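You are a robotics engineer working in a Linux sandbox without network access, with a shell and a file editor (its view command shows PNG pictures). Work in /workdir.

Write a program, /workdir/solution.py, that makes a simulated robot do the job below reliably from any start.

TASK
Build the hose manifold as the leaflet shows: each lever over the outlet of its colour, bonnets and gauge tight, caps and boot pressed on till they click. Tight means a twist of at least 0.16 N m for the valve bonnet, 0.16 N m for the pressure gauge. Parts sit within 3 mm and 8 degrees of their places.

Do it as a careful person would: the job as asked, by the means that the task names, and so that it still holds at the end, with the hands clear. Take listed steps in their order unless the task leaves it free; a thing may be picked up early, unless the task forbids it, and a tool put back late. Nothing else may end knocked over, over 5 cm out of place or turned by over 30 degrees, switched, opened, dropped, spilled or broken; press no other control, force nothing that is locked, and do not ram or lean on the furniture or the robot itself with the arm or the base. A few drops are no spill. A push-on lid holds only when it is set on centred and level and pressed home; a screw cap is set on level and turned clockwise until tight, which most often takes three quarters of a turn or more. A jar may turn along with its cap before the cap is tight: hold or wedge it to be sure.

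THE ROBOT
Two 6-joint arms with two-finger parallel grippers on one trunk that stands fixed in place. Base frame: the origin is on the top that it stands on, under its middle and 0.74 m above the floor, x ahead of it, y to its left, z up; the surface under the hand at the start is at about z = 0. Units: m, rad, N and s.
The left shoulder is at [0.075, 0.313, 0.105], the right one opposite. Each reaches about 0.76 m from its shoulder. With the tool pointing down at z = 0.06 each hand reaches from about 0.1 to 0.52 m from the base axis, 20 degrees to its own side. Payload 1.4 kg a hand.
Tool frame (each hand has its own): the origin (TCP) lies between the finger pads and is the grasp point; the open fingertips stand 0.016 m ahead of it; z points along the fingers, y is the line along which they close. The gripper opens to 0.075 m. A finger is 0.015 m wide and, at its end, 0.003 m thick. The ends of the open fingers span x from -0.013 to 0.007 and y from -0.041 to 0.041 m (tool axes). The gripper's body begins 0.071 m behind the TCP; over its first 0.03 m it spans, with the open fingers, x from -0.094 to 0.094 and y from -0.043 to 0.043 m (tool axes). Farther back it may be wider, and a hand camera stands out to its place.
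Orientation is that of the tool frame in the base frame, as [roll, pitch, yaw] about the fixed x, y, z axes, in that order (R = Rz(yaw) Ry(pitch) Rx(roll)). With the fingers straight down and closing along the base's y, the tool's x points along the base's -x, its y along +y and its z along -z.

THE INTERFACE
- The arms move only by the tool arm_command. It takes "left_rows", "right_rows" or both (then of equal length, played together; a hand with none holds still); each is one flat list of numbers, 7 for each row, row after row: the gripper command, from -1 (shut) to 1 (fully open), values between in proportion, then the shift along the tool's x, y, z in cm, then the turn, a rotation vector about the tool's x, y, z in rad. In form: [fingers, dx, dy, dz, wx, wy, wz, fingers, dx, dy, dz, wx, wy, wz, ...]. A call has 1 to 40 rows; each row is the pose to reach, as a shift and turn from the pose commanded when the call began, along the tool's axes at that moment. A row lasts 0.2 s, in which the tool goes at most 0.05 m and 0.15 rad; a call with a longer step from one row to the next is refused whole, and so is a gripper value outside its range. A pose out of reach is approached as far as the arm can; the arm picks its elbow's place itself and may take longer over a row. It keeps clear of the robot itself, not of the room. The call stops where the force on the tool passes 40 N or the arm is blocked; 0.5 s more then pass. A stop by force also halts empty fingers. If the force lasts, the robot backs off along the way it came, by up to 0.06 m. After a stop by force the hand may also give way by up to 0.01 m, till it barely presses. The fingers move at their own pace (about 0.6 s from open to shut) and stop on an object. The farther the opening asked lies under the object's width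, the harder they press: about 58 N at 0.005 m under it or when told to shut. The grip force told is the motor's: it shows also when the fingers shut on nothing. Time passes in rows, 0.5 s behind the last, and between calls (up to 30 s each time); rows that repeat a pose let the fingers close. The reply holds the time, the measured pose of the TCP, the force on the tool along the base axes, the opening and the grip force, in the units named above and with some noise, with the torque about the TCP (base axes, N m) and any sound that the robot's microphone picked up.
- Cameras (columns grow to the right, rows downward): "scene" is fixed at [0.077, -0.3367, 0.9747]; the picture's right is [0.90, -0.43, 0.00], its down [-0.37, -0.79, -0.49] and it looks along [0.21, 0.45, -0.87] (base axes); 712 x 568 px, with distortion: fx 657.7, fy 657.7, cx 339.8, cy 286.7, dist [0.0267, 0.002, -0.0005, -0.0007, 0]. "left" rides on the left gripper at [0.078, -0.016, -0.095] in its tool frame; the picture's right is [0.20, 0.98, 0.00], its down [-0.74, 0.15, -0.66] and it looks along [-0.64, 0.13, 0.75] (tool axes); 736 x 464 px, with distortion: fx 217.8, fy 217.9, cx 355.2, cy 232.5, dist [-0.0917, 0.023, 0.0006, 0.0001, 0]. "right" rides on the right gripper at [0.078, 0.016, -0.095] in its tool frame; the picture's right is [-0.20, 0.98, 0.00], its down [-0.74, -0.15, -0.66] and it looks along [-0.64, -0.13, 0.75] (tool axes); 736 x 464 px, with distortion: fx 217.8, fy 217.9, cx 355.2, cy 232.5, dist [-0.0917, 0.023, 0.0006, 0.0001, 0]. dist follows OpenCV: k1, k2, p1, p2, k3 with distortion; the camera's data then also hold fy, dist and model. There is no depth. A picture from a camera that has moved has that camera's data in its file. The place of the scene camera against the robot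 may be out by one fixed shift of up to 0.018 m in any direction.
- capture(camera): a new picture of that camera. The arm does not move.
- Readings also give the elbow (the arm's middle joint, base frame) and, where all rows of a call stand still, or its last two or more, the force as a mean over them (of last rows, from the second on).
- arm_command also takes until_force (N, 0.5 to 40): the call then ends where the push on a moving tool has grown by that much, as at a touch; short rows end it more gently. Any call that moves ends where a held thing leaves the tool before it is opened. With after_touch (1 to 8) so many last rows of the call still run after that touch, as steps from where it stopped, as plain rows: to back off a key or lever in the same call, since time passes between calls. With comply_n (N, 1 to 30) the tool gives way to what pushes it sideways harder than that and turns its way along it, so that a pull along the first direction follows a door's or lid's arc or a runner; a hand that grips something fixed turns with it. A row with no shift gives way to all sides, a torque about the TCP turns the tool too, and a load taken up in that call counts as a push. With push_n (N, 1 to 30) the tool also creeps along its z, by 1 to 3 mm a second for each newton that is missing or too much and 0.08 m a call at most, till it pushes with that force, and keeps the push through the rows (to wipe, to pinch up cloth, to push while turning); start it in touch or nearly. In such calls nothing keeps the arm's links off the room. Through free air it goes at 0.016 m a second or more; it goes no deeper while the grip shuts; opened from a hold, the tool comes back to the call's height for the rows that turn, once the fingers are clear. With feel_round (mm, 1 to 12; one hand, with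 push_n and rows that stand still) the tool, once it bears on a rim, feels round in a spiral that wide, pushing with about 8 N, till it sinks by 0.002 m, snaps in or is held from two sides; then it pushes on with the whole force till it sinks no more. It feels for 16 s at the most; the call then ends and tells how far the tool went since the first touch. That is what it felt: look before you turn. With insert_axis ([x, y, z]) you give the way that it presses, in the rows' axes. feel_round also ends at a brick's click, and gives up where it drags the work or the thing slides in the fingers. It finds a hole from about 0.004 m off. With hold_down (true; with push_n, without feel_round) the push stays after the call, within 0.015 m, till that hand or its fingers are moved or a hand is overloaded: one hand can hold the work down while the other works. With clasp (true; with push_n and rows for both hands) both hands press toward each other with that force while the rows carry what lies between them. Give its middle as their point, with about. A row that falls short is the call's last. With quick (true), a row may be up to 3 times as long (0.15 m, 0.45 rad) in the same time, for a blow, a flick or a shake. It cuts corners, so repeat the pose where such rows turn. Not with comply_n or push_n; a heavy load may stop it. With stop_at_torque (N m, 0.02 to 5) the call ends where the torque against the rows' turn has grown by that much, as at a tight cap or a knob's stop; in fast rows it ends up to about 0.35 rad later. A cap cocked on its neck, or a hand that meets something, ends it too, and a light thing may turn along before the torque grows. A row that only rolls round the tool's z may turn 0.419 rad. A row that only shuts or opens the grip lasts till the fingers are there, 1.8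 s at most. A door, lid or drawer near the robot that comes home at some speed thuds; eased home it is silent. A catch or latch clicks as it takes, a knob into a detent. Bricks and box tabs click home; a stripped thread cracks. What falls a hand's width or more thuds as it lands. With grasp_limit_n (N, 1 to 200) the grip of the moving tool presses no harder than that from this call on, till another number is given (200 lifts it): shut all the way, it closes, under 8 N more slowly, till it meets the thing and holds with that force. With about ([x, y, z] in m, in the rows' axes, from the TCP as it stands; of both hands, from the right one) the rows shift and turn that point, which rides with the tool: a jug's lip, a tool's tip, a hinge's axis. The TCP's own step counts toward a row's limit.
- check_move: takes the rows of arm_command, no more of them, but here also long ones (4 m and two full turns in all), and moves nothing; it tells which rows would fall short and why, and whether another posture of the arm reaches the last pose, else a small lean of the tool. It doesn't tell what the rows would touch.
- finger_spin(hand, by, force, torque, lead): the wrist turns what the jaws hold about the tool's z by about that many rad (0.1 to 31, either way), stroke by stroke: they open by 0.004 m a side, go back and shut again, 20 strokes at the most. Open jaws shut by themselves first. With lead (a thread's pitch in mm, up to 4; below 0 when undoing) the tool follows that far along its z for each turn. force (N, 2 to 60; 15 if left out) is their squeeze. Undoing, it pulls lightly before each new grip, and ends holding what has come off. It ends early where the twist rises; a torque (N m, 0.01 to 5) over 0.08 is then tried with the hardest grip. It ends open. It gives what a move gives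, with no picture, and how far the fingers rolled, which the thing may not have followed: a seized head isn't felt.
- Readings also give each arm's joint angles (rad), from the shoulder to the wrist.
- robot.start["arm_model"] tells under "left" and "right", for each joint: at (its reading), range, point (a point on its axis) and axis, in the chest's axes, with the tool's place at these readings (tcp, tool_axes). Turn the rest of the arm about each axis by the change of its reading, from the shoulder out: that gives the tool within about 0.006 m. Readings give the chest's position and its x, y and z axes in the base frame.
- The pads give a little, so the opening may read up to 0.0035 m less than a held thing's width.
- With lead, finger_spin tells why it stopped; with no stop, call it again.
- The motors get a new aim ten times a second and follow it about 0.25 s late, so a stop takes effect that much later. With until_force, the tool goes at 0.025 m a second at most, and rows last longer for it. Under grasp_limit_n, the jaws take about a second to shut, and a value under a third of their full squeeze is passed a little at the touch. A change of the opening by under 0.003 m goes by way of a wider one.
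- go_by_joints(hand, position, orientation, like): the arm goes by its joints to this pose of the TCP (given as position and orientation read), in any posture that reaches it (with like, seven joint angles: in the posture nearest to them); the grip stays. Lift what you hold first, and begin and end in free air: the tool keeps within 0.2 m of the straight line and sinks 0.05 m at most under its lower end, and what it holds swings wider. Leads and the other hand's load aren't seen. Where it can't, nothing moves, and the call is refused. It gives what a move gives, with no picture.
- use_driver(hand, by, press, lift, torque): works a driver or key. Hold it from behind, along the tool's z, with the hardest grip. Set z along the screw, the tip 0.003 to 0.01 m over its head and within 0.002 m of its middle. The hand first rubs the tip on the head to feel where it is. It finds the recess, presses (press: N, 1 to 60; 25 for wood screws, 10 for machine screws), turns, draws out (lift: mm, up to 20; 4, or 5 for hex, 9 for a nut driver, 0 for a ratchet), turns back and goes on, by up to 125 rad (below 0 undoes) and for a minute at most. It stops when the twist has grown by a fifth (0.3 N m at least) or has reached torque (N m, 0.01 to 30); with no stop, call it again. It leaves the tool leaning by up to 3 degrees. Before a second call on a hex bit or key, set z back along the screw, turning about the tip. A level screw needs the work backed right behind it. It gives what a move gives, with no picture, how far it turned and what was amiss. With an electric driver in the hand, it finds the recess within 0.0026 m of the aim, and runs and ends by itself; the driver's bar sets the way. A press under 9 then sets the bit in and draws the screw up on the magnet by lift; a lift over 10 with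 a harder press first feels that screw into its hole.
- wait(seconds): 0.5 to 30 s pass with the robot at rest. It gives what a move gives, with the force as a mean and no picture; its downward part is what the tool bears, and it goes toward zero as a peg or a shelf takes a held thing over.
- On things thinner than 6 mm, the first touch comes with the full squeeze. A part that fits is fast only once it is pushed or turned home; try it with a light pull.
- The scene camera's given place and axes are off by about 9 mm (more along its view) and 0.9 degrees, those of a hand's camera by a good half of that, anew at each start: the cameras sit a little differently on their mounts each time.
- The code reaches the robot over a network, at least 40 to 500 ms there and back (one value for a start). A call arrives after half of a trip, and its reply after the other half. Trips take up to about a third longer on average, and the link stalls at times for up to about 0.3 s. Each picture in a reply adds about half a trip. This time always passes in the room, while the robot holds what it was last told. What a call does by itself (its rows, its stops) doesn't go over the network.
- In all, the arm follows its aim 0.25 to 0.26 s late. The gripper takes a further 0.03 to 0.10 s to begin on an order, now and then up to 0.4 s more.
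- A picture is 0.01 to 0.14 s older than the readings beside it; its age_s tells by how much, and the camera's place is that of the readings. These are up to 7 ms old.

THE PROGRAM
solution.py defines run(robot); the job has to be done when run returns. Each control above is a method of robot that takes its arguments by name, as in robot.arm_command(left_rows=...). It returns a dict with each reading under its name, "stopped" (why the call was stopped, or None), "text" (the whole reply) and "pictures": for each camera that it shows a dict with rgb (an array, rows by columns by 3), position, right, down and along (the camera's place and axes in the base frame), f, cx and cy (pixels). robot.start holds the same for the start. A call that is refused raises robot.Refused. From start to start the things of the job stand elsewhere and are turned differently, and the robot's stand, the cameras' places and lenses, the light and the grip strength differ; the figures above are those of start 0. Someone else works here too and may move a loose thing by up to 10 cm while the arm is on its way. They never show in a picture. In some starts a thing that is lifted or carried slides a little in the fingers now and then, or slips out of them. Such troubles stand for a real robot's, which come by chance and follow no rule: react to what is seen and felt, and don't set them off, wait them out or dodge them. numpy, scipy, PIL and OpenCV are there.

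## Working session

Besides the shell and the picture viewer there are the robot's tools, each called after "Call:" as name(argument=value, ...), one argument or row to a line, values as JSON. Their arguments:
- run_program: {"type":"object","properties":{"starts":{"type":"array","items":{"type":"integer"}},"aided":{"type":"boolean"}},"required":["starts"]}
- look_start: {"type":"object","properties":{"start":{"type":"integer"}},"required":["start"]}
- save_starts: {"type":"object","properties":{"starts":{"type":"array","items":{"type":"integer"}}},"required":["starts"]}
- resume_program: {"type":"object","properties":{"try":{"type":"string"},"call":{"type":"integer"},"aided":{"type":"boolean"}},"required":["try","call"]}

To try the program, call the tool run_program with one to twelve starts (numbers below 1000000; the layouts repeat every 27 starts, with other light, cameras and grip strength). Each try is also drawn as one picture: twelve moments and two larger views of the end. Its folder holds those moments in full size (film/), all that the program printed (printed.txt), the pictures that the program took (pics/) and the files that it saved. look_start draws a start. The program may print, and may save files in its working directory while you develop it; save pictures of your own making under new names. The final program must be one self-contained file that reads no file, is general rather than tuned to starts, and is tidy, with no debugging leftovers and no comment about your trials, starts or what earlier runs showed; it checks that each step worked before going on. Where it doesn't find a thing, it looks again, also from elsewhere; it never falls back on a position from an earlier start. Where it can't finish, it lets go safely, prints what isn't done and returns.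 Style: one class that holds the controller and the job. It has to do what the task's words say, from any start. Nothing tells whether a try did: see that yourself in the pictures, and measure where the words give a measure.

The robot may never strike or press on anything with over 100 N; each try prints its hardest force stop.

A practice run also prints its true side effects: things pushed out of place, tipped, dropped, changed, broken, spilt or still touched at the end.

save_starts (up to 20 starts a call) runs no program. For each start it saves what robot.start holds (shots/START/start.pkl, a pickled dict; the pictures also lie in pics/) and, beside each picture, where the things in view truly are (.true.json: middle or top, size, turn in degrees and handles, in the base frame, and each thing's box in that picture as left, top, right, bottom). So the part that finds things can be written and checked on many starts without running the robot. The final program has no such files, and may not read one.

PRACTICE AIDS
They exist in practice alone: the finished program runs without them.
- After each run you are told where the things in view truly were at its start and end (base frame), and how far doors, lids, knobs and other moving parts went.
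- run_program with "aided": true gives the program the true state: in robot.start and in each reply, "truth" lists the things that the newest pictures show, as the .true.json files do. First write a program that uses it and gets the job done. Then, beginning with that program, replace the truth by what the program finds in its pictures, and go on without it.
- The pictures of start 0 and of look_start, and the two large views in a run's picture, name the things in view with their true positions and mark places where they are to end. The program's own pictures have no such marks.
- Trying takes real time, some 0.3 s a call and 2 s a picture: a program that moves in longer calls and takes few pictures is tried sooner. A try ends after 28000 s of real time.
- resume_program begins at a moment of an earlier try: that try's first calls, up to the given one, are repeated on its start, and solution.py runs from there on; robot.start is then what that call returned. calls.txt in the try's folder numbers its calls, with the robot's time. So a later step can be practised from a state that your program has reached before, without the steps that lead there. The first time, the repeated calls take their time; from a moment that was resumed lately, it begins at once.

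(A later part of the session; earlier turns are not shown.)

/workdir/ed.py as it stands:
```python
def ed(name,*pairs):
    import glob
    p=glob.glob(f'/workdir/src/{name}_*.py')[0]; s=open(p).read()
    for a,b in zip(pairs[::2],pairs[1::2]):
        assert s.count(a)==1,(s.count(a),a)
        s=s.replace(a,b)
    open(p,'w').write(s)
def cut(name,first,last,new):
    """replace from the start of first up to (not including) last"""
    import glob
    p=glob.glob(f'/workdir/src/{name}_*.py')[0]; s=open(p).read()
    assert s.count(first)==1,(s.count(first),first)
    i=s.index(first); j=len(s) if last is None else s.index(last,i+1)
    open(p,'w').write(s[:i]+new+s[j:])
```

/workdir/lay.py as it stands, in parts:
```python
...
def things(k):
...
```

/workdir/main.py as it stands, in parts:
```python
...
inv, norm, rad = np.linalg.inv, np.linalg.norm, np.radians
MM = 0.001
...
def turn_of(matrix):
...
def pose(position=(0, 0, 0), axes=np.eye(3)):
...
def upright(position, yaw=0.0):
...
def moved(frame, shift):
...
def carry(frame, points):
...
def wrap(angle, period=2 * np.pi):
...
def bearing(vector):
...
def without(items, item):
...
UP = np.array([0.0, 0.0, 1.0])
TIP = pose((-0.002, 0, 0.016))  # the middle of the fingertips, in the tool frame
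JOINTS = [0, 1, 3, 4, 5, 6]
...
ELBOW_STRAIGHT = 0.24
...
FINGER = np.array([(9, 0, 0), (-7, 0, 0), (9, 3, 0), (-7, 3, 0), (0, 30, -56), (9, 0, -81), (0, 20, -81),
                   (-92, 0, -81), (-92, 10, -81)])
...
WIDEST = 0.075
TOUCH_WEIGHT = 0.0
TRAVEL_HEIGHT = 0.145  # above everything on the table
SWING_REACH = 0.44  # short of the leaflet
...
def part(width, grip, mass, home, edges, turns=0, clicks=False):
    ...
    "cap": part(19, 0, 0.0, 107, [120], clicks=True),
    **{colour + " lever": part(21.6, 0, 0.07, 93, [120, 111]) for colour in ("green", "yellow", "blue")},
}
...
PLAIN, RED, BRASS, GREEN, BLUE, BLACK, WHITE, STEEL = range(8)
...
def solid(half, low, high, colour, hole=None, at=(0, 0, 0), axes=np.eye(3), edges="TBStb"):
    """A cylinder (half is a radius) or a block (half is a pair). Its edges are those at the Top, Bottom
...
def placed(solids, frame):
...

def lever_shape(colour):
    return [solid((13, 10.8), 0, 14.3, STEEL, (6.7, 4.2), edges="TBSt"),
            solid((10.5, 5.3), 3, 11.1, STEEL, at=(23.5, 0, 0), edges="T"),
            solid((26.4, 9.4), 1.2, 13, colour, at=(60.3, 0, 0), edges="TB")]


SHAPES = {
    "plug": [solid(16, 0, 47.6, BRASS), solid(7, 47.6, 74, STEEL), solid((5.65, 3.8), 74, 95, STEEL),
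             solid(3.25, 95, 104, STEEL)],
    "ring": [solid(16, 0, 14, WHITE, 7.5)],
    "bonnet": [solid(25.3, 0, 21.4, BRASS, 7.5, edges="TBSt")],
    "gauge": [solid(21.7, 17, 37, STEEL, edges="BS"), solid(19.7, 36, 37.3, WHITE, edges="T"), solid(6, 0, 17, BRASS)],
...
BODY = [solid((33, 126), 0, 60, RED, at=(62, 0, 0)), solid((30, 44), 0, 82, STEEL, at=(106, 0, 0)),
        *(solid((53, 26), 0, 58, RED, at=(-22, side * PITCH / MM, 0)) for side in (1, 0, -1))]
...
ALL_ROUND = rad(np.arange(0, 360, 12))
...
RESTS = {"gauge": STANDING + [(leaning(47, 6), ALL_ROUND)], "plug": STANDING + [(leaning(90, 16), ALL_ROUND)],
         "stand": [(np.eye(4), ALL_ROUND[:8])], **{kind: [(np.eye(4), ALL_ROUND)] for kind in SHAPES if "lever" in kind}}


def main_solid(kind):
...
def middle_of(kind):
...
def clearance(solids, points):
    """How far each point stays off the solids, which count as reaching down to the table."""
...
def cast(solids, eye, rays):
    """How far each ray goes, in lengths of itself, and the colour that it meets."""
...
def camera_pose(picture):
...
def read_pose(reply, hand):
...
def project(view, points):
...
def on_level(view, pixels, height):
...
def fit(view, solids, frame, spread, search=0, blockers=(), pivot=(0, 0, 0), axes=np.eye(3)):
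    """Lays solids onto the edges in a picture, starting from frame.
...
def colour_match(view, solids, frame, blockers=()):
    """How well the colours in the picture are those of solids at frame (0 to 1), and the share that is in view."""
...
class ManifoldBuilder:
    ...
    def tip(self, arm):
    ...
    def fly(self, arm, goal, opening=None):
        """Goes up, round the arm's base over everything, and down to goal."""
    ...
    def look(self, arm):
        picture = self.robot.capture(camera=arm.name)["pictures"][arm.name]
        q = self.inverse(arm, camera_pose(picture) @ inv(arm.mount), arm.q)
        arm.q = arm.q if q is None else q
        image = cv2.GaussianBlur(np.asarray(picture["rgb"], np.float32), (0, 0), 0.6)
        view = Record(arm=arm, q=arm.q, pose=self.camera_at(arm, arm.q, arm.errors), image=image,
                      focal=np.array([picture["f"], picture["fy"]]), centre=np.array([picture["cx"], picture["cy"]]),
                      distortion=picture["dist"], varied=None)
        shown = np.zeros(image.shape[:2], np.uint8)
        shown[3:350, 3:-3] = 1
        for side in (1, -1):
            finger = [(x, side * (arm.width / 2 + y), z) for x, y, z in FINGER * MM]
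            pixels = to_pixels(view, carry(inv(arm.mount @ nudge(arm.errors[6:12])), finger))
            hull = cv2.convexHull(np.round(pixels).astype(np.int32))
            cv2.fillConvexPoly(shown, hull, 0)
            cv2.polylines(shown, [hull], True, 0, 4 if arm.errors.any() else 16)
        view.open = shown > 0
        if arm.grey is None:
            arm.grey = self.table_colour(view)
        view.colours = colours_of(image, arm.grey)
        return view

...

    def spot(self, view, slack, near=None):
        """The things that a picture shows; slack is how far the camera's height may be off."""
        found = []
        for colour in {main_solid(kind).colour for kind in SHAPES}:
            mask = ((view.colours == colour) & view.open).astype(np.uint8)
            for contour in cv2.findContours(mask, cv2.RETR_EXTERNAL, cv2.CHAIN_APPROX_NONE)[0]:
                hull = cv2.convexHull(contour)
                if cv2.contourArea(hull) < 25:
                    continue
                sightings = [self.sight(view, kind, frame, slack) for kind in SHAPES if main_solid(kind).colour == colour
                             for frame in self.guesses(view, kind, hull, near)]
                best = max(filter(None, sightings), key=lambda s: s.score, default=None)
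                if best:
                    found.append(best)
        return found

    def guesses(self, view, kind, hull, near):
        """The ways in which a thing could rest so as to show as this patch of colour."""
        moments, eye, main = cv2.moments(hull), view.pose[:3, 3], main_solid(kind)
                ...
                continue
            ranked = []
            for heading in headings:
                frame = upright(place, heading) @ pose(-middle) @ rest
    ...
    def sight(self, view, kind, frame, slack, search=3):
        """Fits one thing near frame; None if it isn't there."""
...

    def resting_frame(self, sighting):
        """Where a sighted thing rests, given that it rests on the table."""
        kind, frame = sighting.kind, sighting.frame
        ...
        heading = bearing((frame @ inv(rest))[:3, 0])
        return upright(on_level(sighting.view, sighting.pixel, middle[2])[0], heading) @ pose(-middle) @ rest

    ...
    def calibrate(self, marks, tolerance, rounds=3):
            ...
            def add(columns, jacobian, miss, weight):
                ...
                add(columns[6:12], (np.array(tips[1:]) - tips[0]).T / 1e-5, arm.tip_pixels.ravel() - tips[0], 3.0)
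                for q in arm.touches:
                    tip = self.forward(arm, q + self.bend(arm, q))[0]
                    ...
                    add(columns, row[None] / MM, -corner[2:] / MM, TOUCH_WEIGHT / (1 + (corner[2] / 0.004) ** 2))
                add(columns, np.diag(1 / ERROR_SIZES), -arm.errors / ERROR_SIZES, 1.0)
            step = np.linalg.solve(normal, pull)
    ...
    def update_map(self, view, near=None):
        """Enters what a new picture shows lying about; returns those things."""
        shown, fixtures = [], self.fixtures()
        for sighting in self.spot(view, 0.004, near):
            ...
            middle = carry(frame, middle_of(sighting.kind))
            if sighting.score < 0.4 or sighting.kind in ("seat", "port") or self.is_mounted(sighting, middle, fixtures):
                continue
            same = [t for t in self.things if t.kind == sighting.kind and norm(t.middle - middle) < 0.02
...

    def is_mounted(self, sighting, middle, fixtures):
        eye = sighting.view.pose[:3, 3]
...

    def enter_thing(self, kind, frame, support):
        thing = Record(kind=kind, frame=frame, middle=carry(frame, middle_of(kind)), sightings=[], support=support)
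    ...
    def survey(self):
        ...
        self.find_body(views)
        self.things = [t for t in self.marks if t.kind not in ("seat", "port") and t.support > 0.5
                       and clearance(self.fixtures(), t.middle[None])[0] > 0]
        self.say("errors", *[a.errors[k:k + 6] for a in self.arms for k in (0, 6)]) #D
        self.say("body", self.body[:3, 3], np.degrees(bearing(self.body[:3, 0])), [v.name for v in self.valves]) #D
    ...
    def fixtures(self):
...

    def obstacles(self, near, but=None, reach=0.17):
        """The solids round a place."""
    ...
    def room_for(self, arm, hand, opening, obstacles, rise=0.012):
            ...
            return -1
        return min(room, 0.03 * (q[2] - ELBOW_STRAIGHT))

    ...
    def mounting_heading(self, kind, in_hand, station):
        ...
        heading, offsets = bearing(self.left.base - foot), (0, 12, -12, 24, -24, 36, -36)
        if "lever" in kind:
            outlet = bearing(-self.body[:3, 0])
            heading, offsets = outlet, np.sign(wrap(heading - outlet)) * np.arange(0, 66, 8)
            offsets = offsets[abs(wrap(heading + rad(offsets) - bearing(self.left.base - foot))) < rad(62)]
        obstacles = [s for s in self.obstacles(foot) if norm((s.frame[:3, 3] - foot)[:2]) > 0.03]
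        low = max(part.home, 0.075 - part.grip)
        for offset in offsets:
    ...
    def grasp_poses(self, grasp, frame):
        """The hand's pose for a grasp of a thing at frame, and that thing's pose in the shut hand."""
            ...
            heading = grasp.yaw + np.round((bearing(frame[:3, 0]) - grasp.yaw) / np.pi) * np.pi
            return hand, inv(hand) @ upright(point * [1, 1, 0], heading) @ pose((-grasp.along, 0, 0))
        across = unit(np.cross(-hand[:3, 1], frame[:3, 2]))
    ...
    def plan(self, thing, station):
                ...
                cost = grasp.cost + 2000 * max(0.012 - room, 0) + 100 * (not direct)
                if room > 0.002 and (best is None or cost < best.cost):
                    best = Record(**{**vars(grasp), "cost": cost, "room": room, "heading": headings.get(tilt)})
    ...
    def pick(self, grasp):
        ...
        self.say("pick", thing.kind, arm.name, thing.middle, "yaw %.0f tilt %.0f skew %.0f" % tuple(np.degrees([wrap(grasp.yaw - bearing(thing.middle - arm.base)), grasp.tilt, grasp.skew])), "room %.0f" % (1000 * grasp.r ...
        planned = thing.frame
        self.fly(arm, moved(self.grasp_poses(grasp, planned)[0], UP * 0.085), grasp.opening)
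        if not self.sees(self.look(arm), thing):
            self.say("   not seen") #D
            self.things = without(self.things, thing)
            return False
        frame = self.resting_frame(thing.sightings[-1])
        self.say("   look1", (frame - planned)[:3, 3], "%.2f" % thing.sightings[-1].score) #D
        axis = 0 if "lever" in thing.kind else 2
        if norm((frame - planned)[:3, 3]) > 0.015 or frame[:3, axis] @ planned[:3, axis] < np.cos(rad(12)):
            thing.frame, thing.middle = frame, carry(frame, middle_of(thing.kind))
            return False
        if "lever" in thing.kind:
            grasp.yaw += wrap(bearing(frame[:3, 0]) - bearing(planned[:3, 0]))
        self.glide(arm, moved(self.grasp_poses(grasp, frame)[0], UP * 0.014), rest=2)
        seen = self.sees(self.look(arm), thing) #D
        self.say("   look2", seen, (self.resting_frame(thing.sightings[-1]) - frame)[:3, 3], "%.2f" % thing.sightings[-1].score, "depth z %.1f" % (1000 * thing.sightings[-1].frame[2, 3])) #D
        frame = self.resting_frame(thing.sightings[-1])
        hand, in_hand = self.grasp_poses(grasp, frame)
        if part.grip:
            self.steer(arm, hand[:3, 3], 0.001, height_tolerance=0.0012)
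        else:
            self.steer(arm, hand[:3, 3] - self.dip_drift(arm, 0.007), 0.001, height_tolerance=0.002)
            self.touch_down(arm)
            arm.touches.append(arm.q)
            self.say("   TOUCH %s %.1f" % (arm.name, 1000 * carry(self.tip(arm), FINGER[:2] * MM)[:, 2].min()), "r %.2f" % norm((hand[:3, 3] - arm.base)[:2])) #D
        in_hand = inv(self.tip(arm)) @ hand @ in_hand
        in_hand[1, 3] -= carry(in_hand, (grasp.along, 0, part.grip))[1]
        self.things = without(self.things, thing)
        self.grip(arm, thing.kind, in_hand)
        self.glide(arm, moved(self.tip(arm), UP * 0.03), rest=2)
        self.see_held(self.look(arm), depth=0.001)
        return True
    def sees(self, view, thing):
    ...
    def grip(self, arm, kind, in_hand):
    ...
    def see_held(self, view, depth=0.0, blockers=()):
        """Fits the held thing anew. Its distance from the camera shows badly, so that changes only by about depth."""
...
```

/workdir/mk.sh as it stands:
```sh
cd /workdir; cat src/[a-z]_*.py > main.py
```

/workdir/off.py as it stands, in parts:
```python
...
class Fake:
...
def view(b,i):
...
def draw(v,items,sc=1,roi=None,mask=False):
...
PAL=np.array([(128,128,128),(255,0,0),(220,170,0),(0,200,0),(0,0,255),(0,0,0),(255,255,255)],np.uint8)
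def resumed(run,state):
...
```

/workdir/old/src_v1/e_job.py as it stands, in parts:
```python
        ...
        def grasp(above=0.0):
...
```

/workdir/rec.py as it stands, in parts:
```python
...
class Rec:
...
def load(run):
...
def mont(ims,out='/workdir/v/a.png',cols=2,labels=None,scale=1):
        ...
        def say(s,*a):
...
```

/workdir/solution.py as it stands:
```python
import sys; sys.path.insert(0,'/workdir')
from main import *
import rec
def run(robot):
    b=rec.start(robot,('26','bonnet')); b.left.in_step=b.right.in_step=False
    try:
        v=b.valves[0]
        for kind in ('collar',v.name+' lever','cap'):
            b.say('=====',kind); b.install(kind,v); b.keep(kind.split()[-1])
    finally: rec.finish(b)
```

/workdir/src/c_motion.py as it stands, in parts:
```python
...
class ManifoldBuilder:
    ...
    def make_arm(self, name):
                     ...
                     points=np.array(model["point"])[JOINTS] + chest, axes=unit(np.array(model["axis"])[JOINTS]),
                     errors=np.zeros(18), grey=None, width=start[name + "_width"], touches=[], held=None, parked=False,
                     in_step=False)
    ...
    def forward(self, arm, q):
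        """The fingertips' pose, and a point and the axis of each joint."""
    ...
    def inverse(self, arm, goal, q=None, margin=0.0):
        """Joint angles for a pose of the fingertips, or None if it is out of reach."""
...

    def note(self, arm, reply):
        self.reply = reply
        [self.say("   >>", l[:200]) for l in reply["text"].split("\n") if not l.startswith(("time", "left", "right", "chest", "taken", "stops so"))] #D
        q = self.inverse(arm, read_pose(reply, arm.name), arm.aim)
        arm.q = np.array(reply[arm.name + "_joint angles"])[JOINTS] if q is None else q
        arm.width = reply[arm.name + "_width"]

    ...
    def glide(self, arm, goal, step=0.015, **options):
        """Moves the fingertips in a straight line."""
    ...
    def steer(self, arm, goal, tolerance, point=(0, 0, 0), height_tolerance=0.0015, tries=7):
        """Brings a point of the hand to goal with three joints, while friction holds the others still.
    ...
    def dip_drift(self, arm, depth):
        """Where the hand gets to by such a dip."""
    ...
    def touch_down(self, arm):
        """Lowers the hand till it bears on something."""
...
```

```bash
cd /workdir && python3 - <<'E'
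from off import *
for run in ('26','12.5'):
  L=load(run); b=ManifoldBuilder(Fake(L))
  for a in b.arms:
    E=[]
    for n,k,r in L:
        if a.name+'_position' in r and a.name+'_rows' in k:
            f=b.forward(a,np.array(r[a.name+'_joint angles'])[JOINTS])[0]; p=read_pose(r,a.name)
            E.append(np.r_[(p@inv(TIP)-f@inv(TIP))[:3,3],turn_of(p[:3,:3]@f[:3,:3].T)])
    E=np.array(E)*1000; print(run,a.name,E.mean(0).round(2),E.std(0).round(2), np.diff(E,axis=0).std(0).round(2))
L=load('26'); print([ (r['right_joint angles'],r['right_position'],r['right_orientation']) for n,k,r in L[100:108] if 'right_position' in r])
E
```

```text
26 left [-0.09 -0.03 -0.11 -0.12 -0.07  0.  ] [0.27 0.26 0.27 0.91 1.12 1.04] [0.34 0.34 0.35 1.27 1.51 1.42]
26 right [-0.2   0.04 -0.11  0.23  0.6   0.24] [0.3  0.16 0.25 0.99 1.02 0.9 ] [0.51 0.18 0.34 1.31 1.19 1.36]
12.5 left [ 0.14  0.02 -0.02 -0.43 -0.04 -0.21] [0.13 0.16 0.28 0.68 1.03 1.08] [0.21 0.24 0.44 1.15 1.65 1.68]
12.5 right [ 0.01 -0.01 -0.05 -0.2   0.26  0.14] [0.24 0.21 0.21 0.98 0.91 1.14] [0.26 0.38 0.36 1.67 1.46 1.67]
[([-0.698, -0.059, 0.0, 1.63, 1.326, 1.573, -0.003], [0.2624, -0.4705, 0.1844], [-3.14, 0.244, 2.445]), ([-0.698, -0.059, 0.0, 1.63, 1.326, 1.573, -0.003], [0.2624, -0.4705, 0.1844], [-3.14, 0.244, 2.445]), ([-0.698, -0.059, 0.0, 1.63, 1.326, 1.573, -0.003], [0.2624, -0.4705, 0.1844], [-3.14, 0.244, 2.445]), ([-0.698, -0.059, 0.0, 1.63, 1.326, 1.573, -0.003], [0.2624, -0.4705, 0.1844], [-3.14, 0.244, 2.445]), ([-0.698, -0.059, 0.0, 1.63, 1.326, 1.573, -0.003], [0.2624, -0.4705, 0.1844], [-3.14, 0.244, 2.445]), ([-0.698, -0.059, 0.0, 1.63, 1.326, 1.573, -0.003], [0.2624, -0.4705, 0.1844], [-3.14, 0.244, 2.445])]
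```

```bash
cd /workdir && python3 - <<'E'
from ed import *
ed('c','''    def note(self, arm, reply):''','''    def blend(self, arm, tip, q, doubt):
        """The joint angles that best agree with a read pose and with the angles q, which may be off by doubt."""
        here, noise = self.forward(arm, q)[0], np.repeat([0.0001, 0.0006], 3)
        error = np.r_[(tip - here)[:3, 3], turn_of(tip[:3, :3] @ here[:3, :3].T)] / noise
        jacobian = self.jacobian(arm, q) / noise[:, None]
        return q + np.linalg.solve(jacobian.T @ jacobian + np.eye(6) / doubt ** 2, jacobian.T @ error)

    def note(self, arm, reply):''',
'''        q = self.inverse(arm, read_pose(reply, arm.name), arm.aim)
        arm.q = np.array(reply[arm.name + "_joint angles"])[JOINTS] if q is None else q
''','''        arm.q = self.blend(arm, read_pose(reply, arm.name), np.array(reply[arm.name + "_joint angles"])[JOINTS], 0.0008)
''')
ed('d','''        q = self.inverse(arm, camera_pose(picture) @ inv(arm.mount), arm.q)
        arm.q = arm.q if q is None else q
''','''        arm.q = self.blend(arm, camera_pose(picture) @ inv(arm.mount), arm.q, 0.004)
''')
ed('e','return min(room, 0.03 * (q[2] - ELBOW_STRAIGHT))','return min(room, 0.035 * (q[2] - ELBOW_STRAIGHT) ** 2)',
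'if room > 0.002 and','if room > 0.001 and')
E
sh mk.sh
```

```text
(no output)
```

Call:
resume_program(
  try="026_start0",
  call=198,
  aided=true,
)

```text
start 0: the program crashed; ended at 654 s after 101 calls; force stops 0; side effects: none; picture: runs/028_start0/film.png
truly, at the start (base frame, m): manifold body middle [0.476, 0.174, 0.04], turned -87.0 degrees; valve plug middle [0.176, 0.573, 0.052], turned 69.0 degrees; gland ring middle [0.437, 0.579, 0.007], turned 124.0 degrees; spacer collar middle [0.436, -0.189, 0.005], turned -149.0 degrees; valve lever middle [0.222, -0.122, 0.008], turned -69.0 degrees; valve plug middle [0.251, 0.652, 0.052], turned -1.0 degrees; gland ring middle [0.318, 0.483, 0.007], turned 70.0 degrees; spacer collar middle [0.248, -0.268, 0.005], turned -165.0 degrees; valve lever middle [0.521, -0.196, 0.008], turned 142.0 degrees; valve plug middle [0.598, 0.52, 0.052], turned -126.0 degrees; gland ring middle [0.548, 0.399, 0.007], turned 88.0 degrees; spacer collar middle [0.222, -0.209, 0.005], turned 43.0 degrees; valve lever middle [0.358, -0.106, 0.008], turned 10.0 degrees; valve bonnet middle [0.24, 0.378, 0.011], turned 92.0 degrees; stem cap middle [0.226, 0.185, 0.007], turned -16.0 degrees; valve bonnet middle [0.474, 0.449, 0.011], turned 129.0 degrees
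truly, at the end (base frame, m): manifold body middle [0.476, 0.174, 0.04], turned -87.0 degrees; valve plug middle [0.176, 0.573, 0.052], turned 69.0 degrees; gland ring middle [0.437, 0.579, 0.007], turned 124.0 degrees; spacer collar middle [0.436, -0.189, 0.005], turned -149.0 degrees; valve lever middle [0.222, -0.122, 0.008], turned -69.0 degrees; valve plug middle [0.441, 0.268, 0.068], turned -87.0 degrees; gland ring middle [0.318, 0.483, 0.007], turned 70.0 degrees; spacer collar middle [0.248, -0.268, 0.005], turned -165.0 degrees; valve lever middle [0.521, -0.196, 0.008], turned 142.0 degrees; valve plug middle [0.598, 0.52, 0.052], turned -126.0 degrees; spacer collar middle [0.442, 0.268, 0.088], turned 109.0 degrees; valve lever middle [0.358, -0.106, 0.008], turned 10.0 degrees; valve bonnet middle [0.24, 0.378, 0.011], turned 92.0 degrees; stem cap middle [0.226, 0.185, 0.007], turned -16.0 degrees; valve bonnet middle [0.441, 0.267, 0.073], turned 103.0 degrees; stem cap middle [0.194, 0.034, 0.007], turned -19.0 degrees
Traceback (most recent call last):
  File "solution.py", line 9, in run
    b.say('=====',kind); b.install(kind,v); b.keep(kind.split()[-1])
                         ~~~~~~~~~^^^^^^^^
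  File "/workdir/main.py", line 1337, in install
    heading = self.fetch(kind, station)
  File "/workdir/main.py", line 1087, in fetch
    raise Trouble(f"no {kind} is within reach")
main.Trouble: no green lever is within reach
```

```bash
cd /workdir; cut -c1-170 runs/028_start0/out.txt
```

```text
198 ===== collar
198 pick collar left [211.2 -213.7 4.5] yaw 0 tilt 20 skew 0 room 13 direct
201    look1 [2.8 -4.8 0.0] 0.79
203    look2 True [0.6 0.6 0.0] 0.71 depth z 1.4
206       steer 3 [0.1 0.0 -0.4]
207       touch 0.0105 0.003222 [214.3 -219.3 7.3]
208    TOUCH left 4.7 r 0.54
209    width 0.0256 [4.1 0.0 6.9]
211     held 0.58 [4.0 1.1 6.8] axis [-4.6 14.2]
213     held 0.51 [4.0 1.3 6.7] axis [25.0 -13.2]
213     station 0.78 [-1.0 -1.1 -0.0]
215       steer 2 [-0.2 0.1 -1.7]
217     held 0.57 [4.1 1.3 6.8] axis [28.1 -2.1]
217     station 0.77 [-0.5 -0.4 -0.0]
223       steer 6 [-0.2 -0.0 0.4]
224    peck collar 111 0 (0, 0) [1.1 -0.5 -5.5] lag [29.2]
226     held 0.64 [4.2 1.3 6.9] axis [-26.3 3.8]
226     station 0.63 [-0.3 1.0 -0.0]
233       steer 7 [-4.4 -1.0 -0.1]
234    peck collar 90 0 (0, 0) [5.2 1.3 -8.8] lag [20.0]
237     station 0.69 [0.2 -0.4 -0.0]
237   CHECK collar 0.75 [0.2 -0.3 81.8] colour 0.77 0.69 heading 0.0
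237     TRUTH collar [0.44, 0.267, 0.088] 110 0 [0.084, 0.093]
237 == checkpoint collar
237 ===== green lever
239     station 0.67 [0.1 1.0 -0.0]
244       steer 4 [0.3 0.7 0.8]
245    flats 0.0067
245     TRUTH plug [0.441, 0.267, 0.068] -87 1 [0.016, 0.12]
246 pick green lever left [190.3 -134.7 7.1] yaw 93 tilt 11 skew 0 room 30 direct
248    not seen
248 search green lever
296 pick green lever left [189.9 -135.8 7.1] yaw 93 tilt 11 skew 0 room 29 direct
299    not seen
```

```bash
cd /workdir && cat > t4.py <<'E'
from off import *
b=resumed('28',('28','collar')); base=198
v=view(b,248-base); th=[t for t in b.things if t.kind=='green lever'][0]
print(v.truth and [t for t in v.truth if 'lever' in t['name']], th.frame[:3,3],np.degrees(bearing(th.frame[:3,0])))
f,sc=fit(v,SHAPES[th.kind],th.frame,[.01,.01,.004,.01,.01,.2],6,pivot=middle_of(th.kind)); print(sc,f[:3,3],colour_match(v,SHAPES[th.kind],f))
print([(s.kind,s.score) for s in b.spot(v,0.004,th.middle)])
c=project(v,th.middle)
mont([draw(v,[(SHAPES[th.kind],f)],3,(c[0]-110,0,220,200)),cv2.resize(PAL[v.colours][0:200,int(c[0])-110:int(c[0])+110],None,fx=3,fy=3,interpolation=0)])
E
python3 t4.py
```

```text
[{'name': 'valve lever', 'centre': [0.222, -0.122, 0.008], 'size': [0.023, 0.102, 0.016], 'yaw': -69.0, 'tilt': 0, 'foot_top_z': [0.0, 0.016]}, {'name': 'valve lever', 'centre': [0.521, -0.196, 0.008], 'size': [0.023, 0.102, 0.016], 'yaw': 142.0, 'tilt': 0, 'foot_top_z': [0.0, 0.016]}, {'name': 'valve lever', 'centre': [0.358, -0.106, 0.008], 'size': [0.023, 0.102, 0.016], 'yaw': 10.0, 'tilt': 0, 'foot_top_z': [0.0, 0.016]}] [ 0.247  -0.1143  0.    ] -160.1374874071552
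0.75097144 [ 0.2471 -0.115   0.0023] (np.float64(0.9386973642886478), np.float64(1.0))
[('green lever', np.float32(0.35485005)), ('collar', np.float32(0.6855322))]
```

View /workdir/v/a.png

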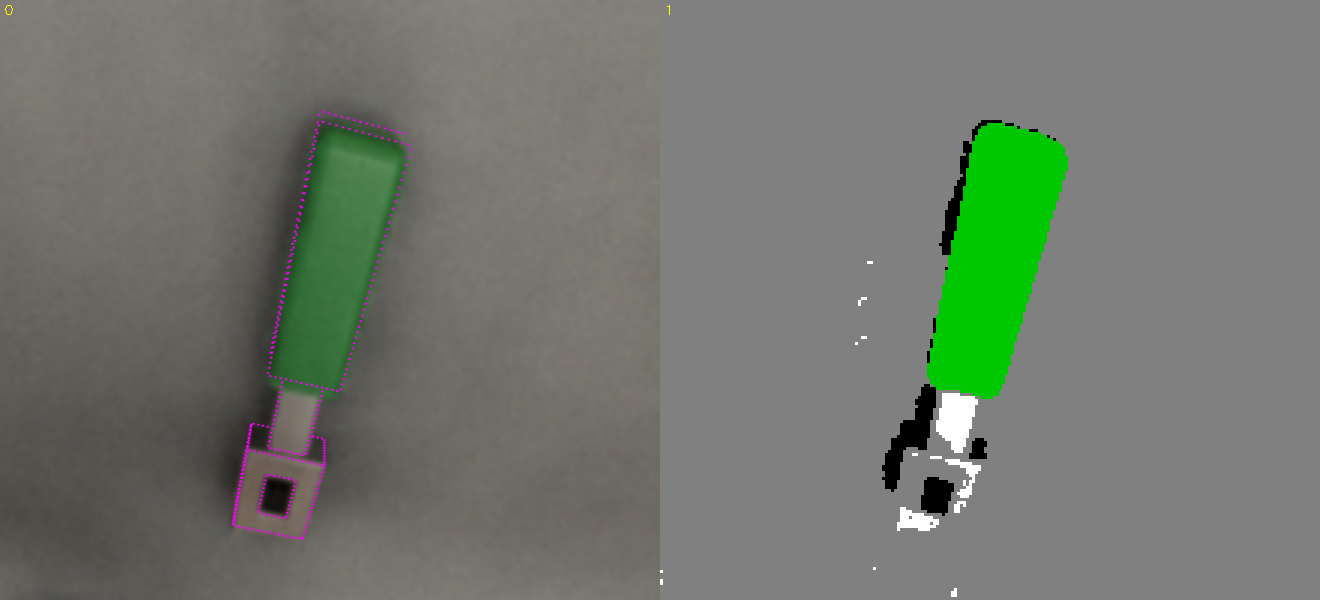

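```bash
cd /workdir && cat > t4.py <<'E'
from off import *
b=resumed('28',('28','collar')); base=198
th=[t for t in b.things if t.kind=='green lever'][0]; ims=[]
for k in (201,203,211,248):
    v=view(b,k-base)
    f,sc=fit(v,SHAPES[th.kind],th.frame,[.01,.01,.004,.01,.01,.2],10,pivot=middle_of(th.kind)); print(sc,f[:3,3])
    c=project(v,carry(f,(0.035,0,0.007)))
    ims.append(draw(v,[(SHAPES[th.kind],f)],2.3,(c[0]-150,c[1]-75,300,150)))
mont(ims)
E
python3 t4.py
```

```text
0.5207903 [ 0.2474 -0.1157  0.0021]
0.29369918 [ 0.2482 -0.1153  0.0016]
0.3607477 [ 0.246  -0.1167  0.0021]
0.75097144 [ 0.2471 -0.115   0.0023]
```

View /workdir/v/a.png

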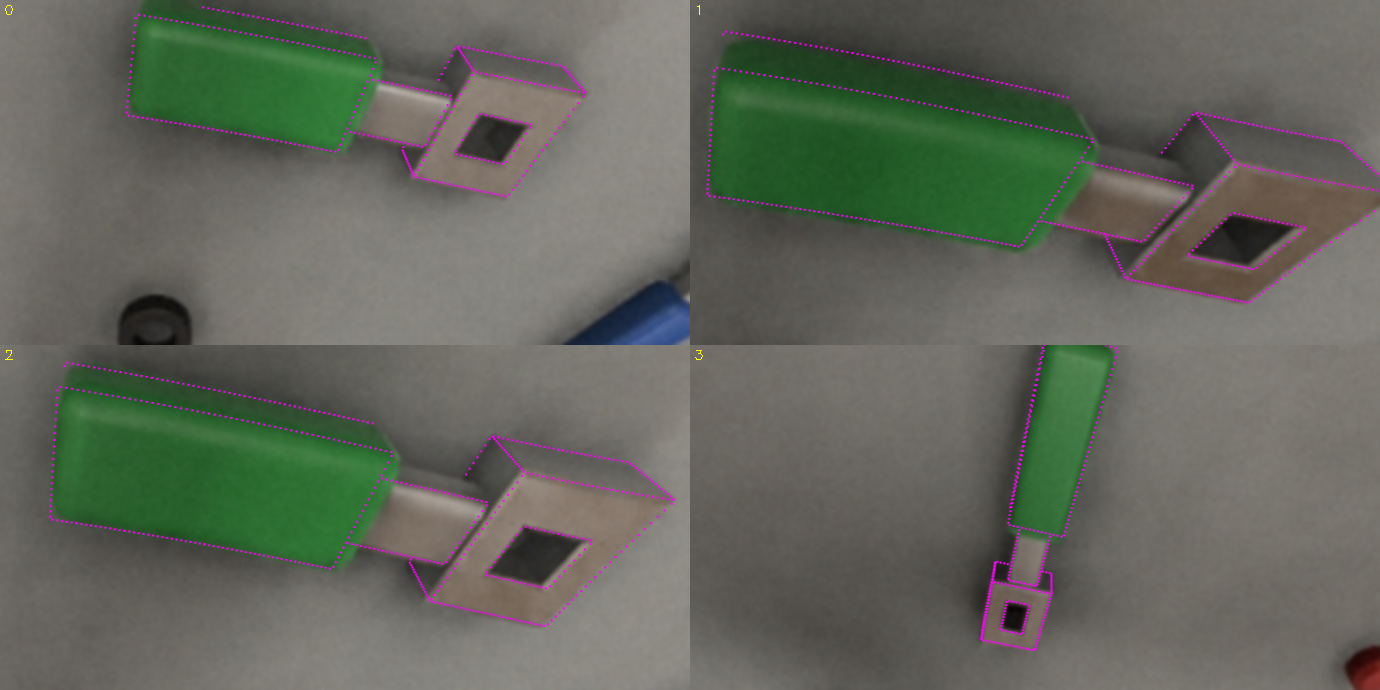

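```bash
cd /workdir && python3 - <<'E'
from ed import *
cut('b','def lever_shape','SHAPES = {','''def lever_shape(colour):
    return [solid((13.3, 11.1), 0, 14.8, STEEL, (6.6, 4.3), edges="TBSt"),
            solid((10, 5.3), 3, 11.3, STEEL, at=(23.3, 0, 0), edges="T"),
            solid((27.3, 9.3), 2, 13, colour, at=(60.3, 0, 0), edges="TB")]


''')
ed('b',''',
         "stand": [(np.eye(4), ALL_ROUND[:8])], **{kind: [(np.eye(4), ALL_ROUND)] for kind in SHAPES if "lever" in kind}}''',''',
         "stand": [(np.eye(4), ALL_ROUND[:8])]}''')
ed('a','TOUCH_WEIGHT = 0.0\n','','part(21.6, 0, 0.07','part(22.2, 0, 0.07')
ed('c','touches=[], ','')
cut('d','                for q in arm.touches:','                add(columns, np.diag(1 / ERROR','')
cut('d','    def spot(self','    def guesses','''    def spot(self, view, slack, near=None):
        """The things that a picture shows; slack is how far the camera's height may be off."""
        found = [self.sight(view, thing.kind, thing.frame, slack, search=6) for thing in self.things
                 if near is not None and norm(thing.middle - near) < 0.01]
        for colour in {main_solid(kind).colour for kind in SHAPES}:
            mask = ((view.colours == colour) & view.open).astype(np.uint8)
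            for contour in cv2.findContours(mask, cv2.RETR_EXTERNAL, cv2.CHAIN_APPROX_NONE)[0]:
                hull = cv2.convexHull(contour)
                if cv2.contourArea(hull) >= 25:
                    found += [self.sight(view, kind, frame, slack) for kind in SHAPES if main_solid(kind).colour == colour
                              for frame in self.guesses(view, kind, hull, near)]
        kept = []
        for sighting in sorted(filter(None, found), key=lambda s: -s.score):
            if all(norm(sighting.pixel - other.pixel) * sighting.distance / view.focal[0] > 0.014 for other in kept):
                kept.append(sighting)
        return kept

''')
ed('d','''            ranked = []
''','''            if "lever" in kind:
                patch = cv2.moments((on_level(view, hull[:, 0], middle[2])[:, :2] / MM).astype(np.float32))
                place = np.array([patch["m10"] / patch["m00"] * MM, patch["m01"] / patch["m00"] * MM, middle[2]])
                headings = np.arctan2(2 * patch["mu11"], patch["mu20"] - patch["mu02"]) / 2 + np.array([0, np.pi])
            ranked = []
''')
cut('e','''        seen = self.sees(self.look(arm), thing) #D''','''        in_hand[1, 3] -=''','''        seen = self.sees(self.look(arm), thing)
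        sighting = thing.sightings[-1]
        self.say("   look2", seen, (self.resting_frame(sighting) - frame)[:3, 3], "%.2f" % sighting.score, "depth z %.1f" % (1000 * sighting.frame[2, 3])) #D
        hand, in_hand = self.grasp_poses(grasp, self.resting_frame(sighting))
        if part.grip:
            self.steer(arm, hand[:3, 3], 0.001, height_tolerance=0.0012)
        for _ in range(0 if part.grip else 2):
            self.steer(arm, hand[:3, 3] - self.dip_drift(arm, 0.007), 0.001, height_tolerance=0.002)
            self.touch_down(arm)
            table = carry(self.tip(arm), FINGER[:2] * MM)[:, 2].min()
            hand, in_hand = self.grasp_poses(grasp, self.resting_frame(sighting, table))
            self.say("   TOUCH %s %.1f" % (arm.name, 1000 * table), "r %.2f" % norm((hand[:3, 3] - arm.base)[:2]), (hand - self.tip(arm))[:3, 3]) #D
            if norm((hand - self.tip(arm))[:2, 3]) < 0.003:
                break
        in_hand = inv(self.tip(arm)) @ hand @ in_hand
''')
ed('e','self.see_held(self.look(arm), depth=0.001)','self.see_held(self.look(arm), depth=0.0015 if part.grip else 0.0004)',
'upright(point * [1, 1, 0], heading) @ pose((-grasp.along, 0, 0))','upright(carry(frame, (grasp.along, 0, 0)), heading) @ pose((-grasp.along, 0, 0))')
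ed('d','''    def resting_frame(self, sighting):
        """Where a sighted thing rests, given that it rests on the table."""''','''    def resting_frame(self, sighting, table=0.0):
        """Where a sighted thing rests, given that it rests on the table at that height."""''','sighting.pixel, middle[2])[0], heading)','sighting.pixel, middle[2] + table)[0], heading)')
E
sh mk.sh; python3 t1.py 12.0 12.6 2>&1 | cut -c1-420; sed -i "s/('26','bonnet')); b.left.in_step=b.right.in_step=False/('28','collar'))/; s/'collar',v.name/v.name/" solution.py; cat solution.py
```

```text
12.0 time 41 [([-0.2, -0.7, -0.4, 0.6, -2.4, 2.9], [-3.2, -4.0, -5.2]), ([-0.6, 0.1, -0.7, 2.9, 0.2, -3.1], [4.1, -4.0, 3.9])]
  truth err [ 4.3  9.2 11.1 13. ] resid 0.79
   plu 3.8 2.4 1.6 0.3L 0.2L | rin 2.3 1.7 1.5 0.2 | bon 5.3 4.6 4.4 | gau 0.9 0.3L | boo 5.0 | col 5.5 5.1 4.8 0.3 0.2 | gre 1.3 0.2 | yel 2.2 0.3 | blu 3.9 0.3 | cap 3.7 3.6 2.8 0.5 0.3 | sta 5.1 | sea 4.6 4.2 3.7 0.2 | por 3.3 0.2
12.6 time 36 [([0.1, 0.0, -0.6, 2.7, -0.2, 0.2], [4.1, -6.3, 17.1]), ([0.1, -1.0, 0.5, 3.0, 1.0, 0.5], [0.5, 0.9, 4.3])]
  truth err [ 2.4 10.9 14.2 14.6] resid 0.67
   plu 2.0 1.6 0.7L 0.5 0.2L | rin 2.3 1.6 0.9 | bon 2.5 2.5 1.6 | gau 1.3 0.2L | boo 4.4 | col 5.6 3.9 3.2 0.2 0.2 | gre 1.5 0.4 | yel 1.4 0.4 | blu 4.7 | cap 6.5 4.6 2.7 0.3 0.3 | sta 4.4 | sea 2.1 1.4 1.2 0.2 | por 2.6 0.2
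import sys; sys.path.insert(0,'/workdir')
from main import *
import rec
def run(robot):
    b=rec.start(robot,('28','collar'))
    try:
        v=b.valves[0]
        for kind in (v.name+' lever','cap'):
            b.say('=====',kind); b.install(kind,v); b.keep(kind.split()[-1])
    finally: rec.finish(b)
```

Call:
resume_program(
  try="028_start0",
  call=237,
  aided=true,
)

```text
start 0: the program crashed; ended at 524 s after 19 calls; force stops 0; side effects: none; picture: runs/029_start0/film.png
truly, at the start (base frame, m): manifold body middle [0.476, 0.174, 0.04], turned -87.0 degrees; valve plug middle [0.176, 0.573, 0.052], turned 69.0 degrees; gland ring middle [0.437, 0.579, 0.007], turned 124.0 degrees; spacer collar middle [0.436, -0.189, 0.005], turned -149.0 degrees; valve lever middle [0.222, -0.122, 0.008], turned -69.0 degrees; valve plug middle [0.251, 0.652, 0.052], turned -1.0 degrees; gland ring middle [0.318, 0.483, 0.007], turned 70.0 degrees; spacer collar middle [0.248, -0.268, 0.005], turned -165.0 degrees; valve lever middle [0.521, -0.196, 0.008], turned 142.0 degrees; valve plug middle [0.598, 0.52, 0.052], turned -126.0 degrees; gland ring middle [0.548, 0.399, 0.007], turned 88.0 degrees; spacer collar middle [0.222, -0.209, 0.005], turned 43.0 degrees; valve lever middle [0.358, -0.106, 0.008], turned 10.0 degrees; valve bonnet middle [0.24, 0.378, 0.011], turned 92.0 degrees; stem cap middle [0.226, 0.185, 0.007], turned -16.0 degrees; valve bonnet middle [0.474, 0.449, 0.011], turned 129.0 degrees
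truly, at the end (base frame, m): manifold body middle [0.476, 0.174, 0.04], turned -87.0 degrees; valve plug middle [0.176, 0.573, 0.052], turned 69.0 degrees; gland ring middle [0.437, 0.579, 0.007], turned 124.0 degrees; spacer collar middle [0.436, -0.189, 0.005], turned -149.0 degrees; valve lever middle [0.255, -0.028, 0.008], turned -110.0 degrees; valve plug middle [0.441, 0.268, 0.068], turned -87.0 degrees; gland ring middle [0.318, 0.483, 0.007], turned 70.0 degrees; spacer collar middle [0.248, -0.268, 0.005], turned -165.0 degrees; valve lever middle [0.521, -0.196, 0.008], turned 142.0 degrees; valve plug middle [0.598, 0.52, 0.052], turned -126.0 degrees; spacer collar middle [0.441, 0.268, 0.088], turned 108.0 degrees; valve lever middle [0.358, -0.106, 0.008], turned 10.0 degrees; valve bonnet middle [0.24, 0.378, 0.011], turned 92.0 degrees; stem cap middle [0.226, 0.185, 0.007], turned -16.0 degrees; valve bonnet middle [0.441, 0.267, 0.073], turned 103.0 degrees; stem cap middle [0.194, 0.034, 0.007], turned -19.0 degrees
Traceback (most recent call last):
  File "solution.py", line 9, in run
    b.say('=====',kind); b.install(kind,v); b.keep(kind.split()[-1])
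                         ~~~~~~~~~^^^^^^^^
  File "/workdir/main.py", line 1338, in install
    heading = self.fetch(kind, station)
  File "/workdir/main.py", line 1088, in fetch
    elif self.pick(grasp):
         ~~~~~~~~~^^^^^^^
  File "/workdir/main.py", line 1138, in pick
    self.grip(arm, thing.kind, in_hand)
    ~~~~~~~~~^^^^^^^^^^^^^^^^^^^^^^^^^^
  File "/workdir/main.py", line 1151, in grip
    raise Trouble(f"the fingers did not get hold of the {kind}")
main.Trouble: the fingers did not get hold of the green lever
```

```bash
cd /workdir; cut -c1-170 runs/029_start0/out.txt
```

```text
237 ===== green lever
239     station 0.72 [0.0 0.7 -0.0]
243       steer 3 [0.2 0.3 -0.4]
244    flats 0.0064
244     TRUTH plug [0.441, 0.267, 0.068] -87 0 [0.016, 0.12]
245 pick green lever left [190.3 -134.7 7.1] yaw 93 tilt 11 skew 0 room 30 direct
247    look1 [-0.0 -0.2 -0.0] 0.65
249    look2 False [-0.1 0.1 0.0] 0.65 depth z -0.1
252       steer 3 [0.7 0.4 1.9]
253       touch 0.008754 0.00242 [246.2 -115.8 4.4]
254    TOUCH left 3.3 r 0.45 [-0.6 0.8 0.0]
255    width 0 [0.6 0.0 1.6]
```

```bash
cd /workdir && python3 sh.py 29 'CC[-2:]' 0 2
```

```text
(no output)
```

View /workdir/v/a.png

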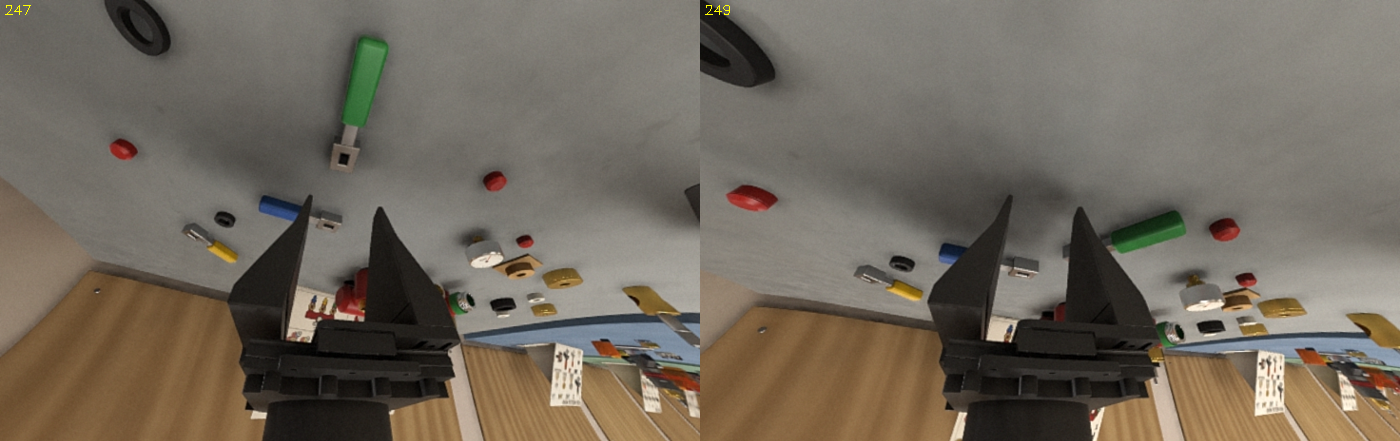

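```bash
cd /workdir && python3 - <<'E'
from ed import *
cut('e','''        planned = thing.frame
''','''        sighting = thing.sightings[-1]''','''        axis = 0 if "lever" in thing.kind else 2
        for _ in range(2):
            planned = thing.frame
            self.fly(arm, moved(self.grasp_poses(grasp, planned)[0], UP * 0.085), grasp.opening)
            if not self.sees(self.look(arm), thing):
                self.say("   not seen") #D
                self.things = without(self.things, thing)
                return False
            thing.frame = frame = self.resting_frame(thing.sightings[-1])
            thing.middle = carry(frame, middle_of(thing.kind))
            self.say("   look1", (frame - planned)[:3, 3], "%.2f" % thing.sightings[-1].score) #D
            if norm((frame - planned)[:3, 3]) > 0.012 or frame[:3, axis] @ planned[:3, axis] < np.cos(rad(12)):
                return False
            if "lever" in thing.kind:
                grasp.yaw += wrap(bearing(frame[:3, 0]) - bearing(planned[:3, 0]))
            self.glide(arm, moved(self.grasp_poses(grasp, frame)[0], UP * 0.016), rest=2)
            if self.sees(self.look(arm), thing):
                break
            self.say("   look2 failed") #D
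''')
ed('e','"   look2", seen,','"   look2",',
'''        self.things = without(self.things, thing)
        self.grip(arm, thing.kind, in_hand)''','''        self.grip(arm, thing.kind, in_hand)
        self.things = [other for other in self.things if norm(other.middle - thing.middle) > 0.02]''',
'''        self.things = [t for t in self.marks if t.kind not in ("seat", "port") and t.support > 0.5
                       and clearance(self.fixtures(), t.middle[None])[0] > 0]
''','''        for thing in self.marks:
            if thing.support > 0.45 and self.lies_free(thing.kind, thing.middle) and all(
                    norm((thing.middle - other.middle)[:2]) > 0.022 for other in self.things):
                self.things.append(thing)
''',
'''    def obstacles(self,''','''    def lies_free(self, kind, middle):
        """Whether this can be a loose thing, rather than a piece of the manifold or a drawing on the leaflet behind it."""
        ahead, aside = middle[:2] - self.body[:2, 3]
        return kind not in ("seat", "port") and (ahead < 0.12 or abs(aside) > 0.15) and clearance(
            placed(BODY, self.body), middle[None])[0] > 0

    def obstacles(self,''')
ed('d','''            if sighting.score < 0.4 or sighting.kind in ("seat", "port") or self.is_mounted(sighting, middle, fixtures):
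''','''            hidden = cast(fixtures, eye, (middle - eye)[None])[0][0] < 1
            if sighting.score < 0.4 or hidden or not self.lies_free(sighting.kind, middle):
''','shown, fixtures = [], self.fixtures()','shown, eye, fixtures = [], view.pose[:3, 3], self.fixtures()')
cut('d','    def is_mounted','    def enter_thing','')
E
sh mk.sh
```

```text
(no output)
```

Call:
resume_program(
  try="028_start0",
  call=237,
  aided=true,
)

```text
start 0: the program crashed; ended at 622 s after 85 calls; force stops 0; side effects: wt cap1 is still touched; picture: runs/030_start0/film.png
truly, at the start (base frame, m): manifold body middle [0.476, 0.174, 0.04], turned -87.0 degrees; valve plug middle [0.176, 0.573, 0.052], turned 69.0 degrees; gland ring middle [0.437, 0.579, 0.007], turned 124.0 degrees; spacer collar middle [0.436, -0.189, 0.005], turned -149.0 degrees; valve lever middle [0.222, -0.122, 0.008], turned -69.0 degrees; valve plug middle [0.251, 0.652, 0.052], turned -1.0 degrees; gland ring middle [0.318, 0.483, 0.007], turned 70.0 degrees; spacer collar middle [0.248, -0.268, 0.005], turned -165.0 degrees; valve lever middle [0.521, -0.196, 0.008], turned 142.0 degrees; valve plug middle [0.598, 0.52, 0.052], turned -126.0 degrees; gland ring middle [0.548, 0.399, 0.007], turned 88.0 degrees; spacer collar middle [0.222, -0.209, 0.005], turned 43.0 degrees; valve lever middle [0.358, -0.106, 0.008], turned 10.0 degrees; valve bonnet middle [0.24, 0.378, 0.011], turned 92.0 degrees; stem cap middle [0.226, 0.185, 0.007], turned -16.0 degrees; valve bonnet middle [0.474, 0.449, 0.011], turned 129.0 degrees
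truly, at the end (base frame, m): manifold body middle [0.476, 0.174, 0.04], turned -87.0 degrees; valve plug middle [0.176, 0.573, 0.052], turned 69.0 degrees; gland ring middle [0.437, 0.579, 0.007], turned 124.0 degrees; spacer collar middle [0.436, -0.189, 0.005], turned -149.0 degrees; valve lever middle [0.404, 0.266, 0.099], turned -87.0 degrees; valve plug middle [0.441, 0.267, 0.068], turned -87.0 degrees; gland ring middle [0.318, 0.483, 0.007], turned 70.0 degrees; spacer collar middle [0.248, -0.268, 0.005], turned -165.0 degrees; valve lever middle [0.521, -0.196, 0.008], turned 142.0 degrees; valve plug middle [0.598, 0.52, 0.052], turned -126.0 degrees; spacer collar middle [0.441, 0.267, 0.088], turned 109.0 degrees; valve lever middle [0.358, -0.106, 0.008], turned 10.0 degrees; valve bonnet middle [0.24, 0.378, 0.011], turned 92.0 degrees; stem cap middle [0.226, 0.185, 0.007], turned -16.0 degrees; valve bonnet middle [0.441, 0.267, 0.073], turned 103.0 degrees; stem cap middle [0.441, 0.267, 0.118], turned 39.0 degrees
Traceback (most recent call last):
  File "solution.py", line 9, in run
    b.say('=====',kind); b.install(kind,v); b.keep(kind.split()[-1])
                         ~~~~~~~~~^^^^^^^^
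  File "/workdir/main.py", line 1351, in install
    self.click_home(kind)
    ~~~~~~~~~~~~~~~^^^^^^
  File "/workdir/main.py", line 1302, in click_home
    raise Trouble(f"the {kind} did not click")
main.Trouble: the cap did not click
```

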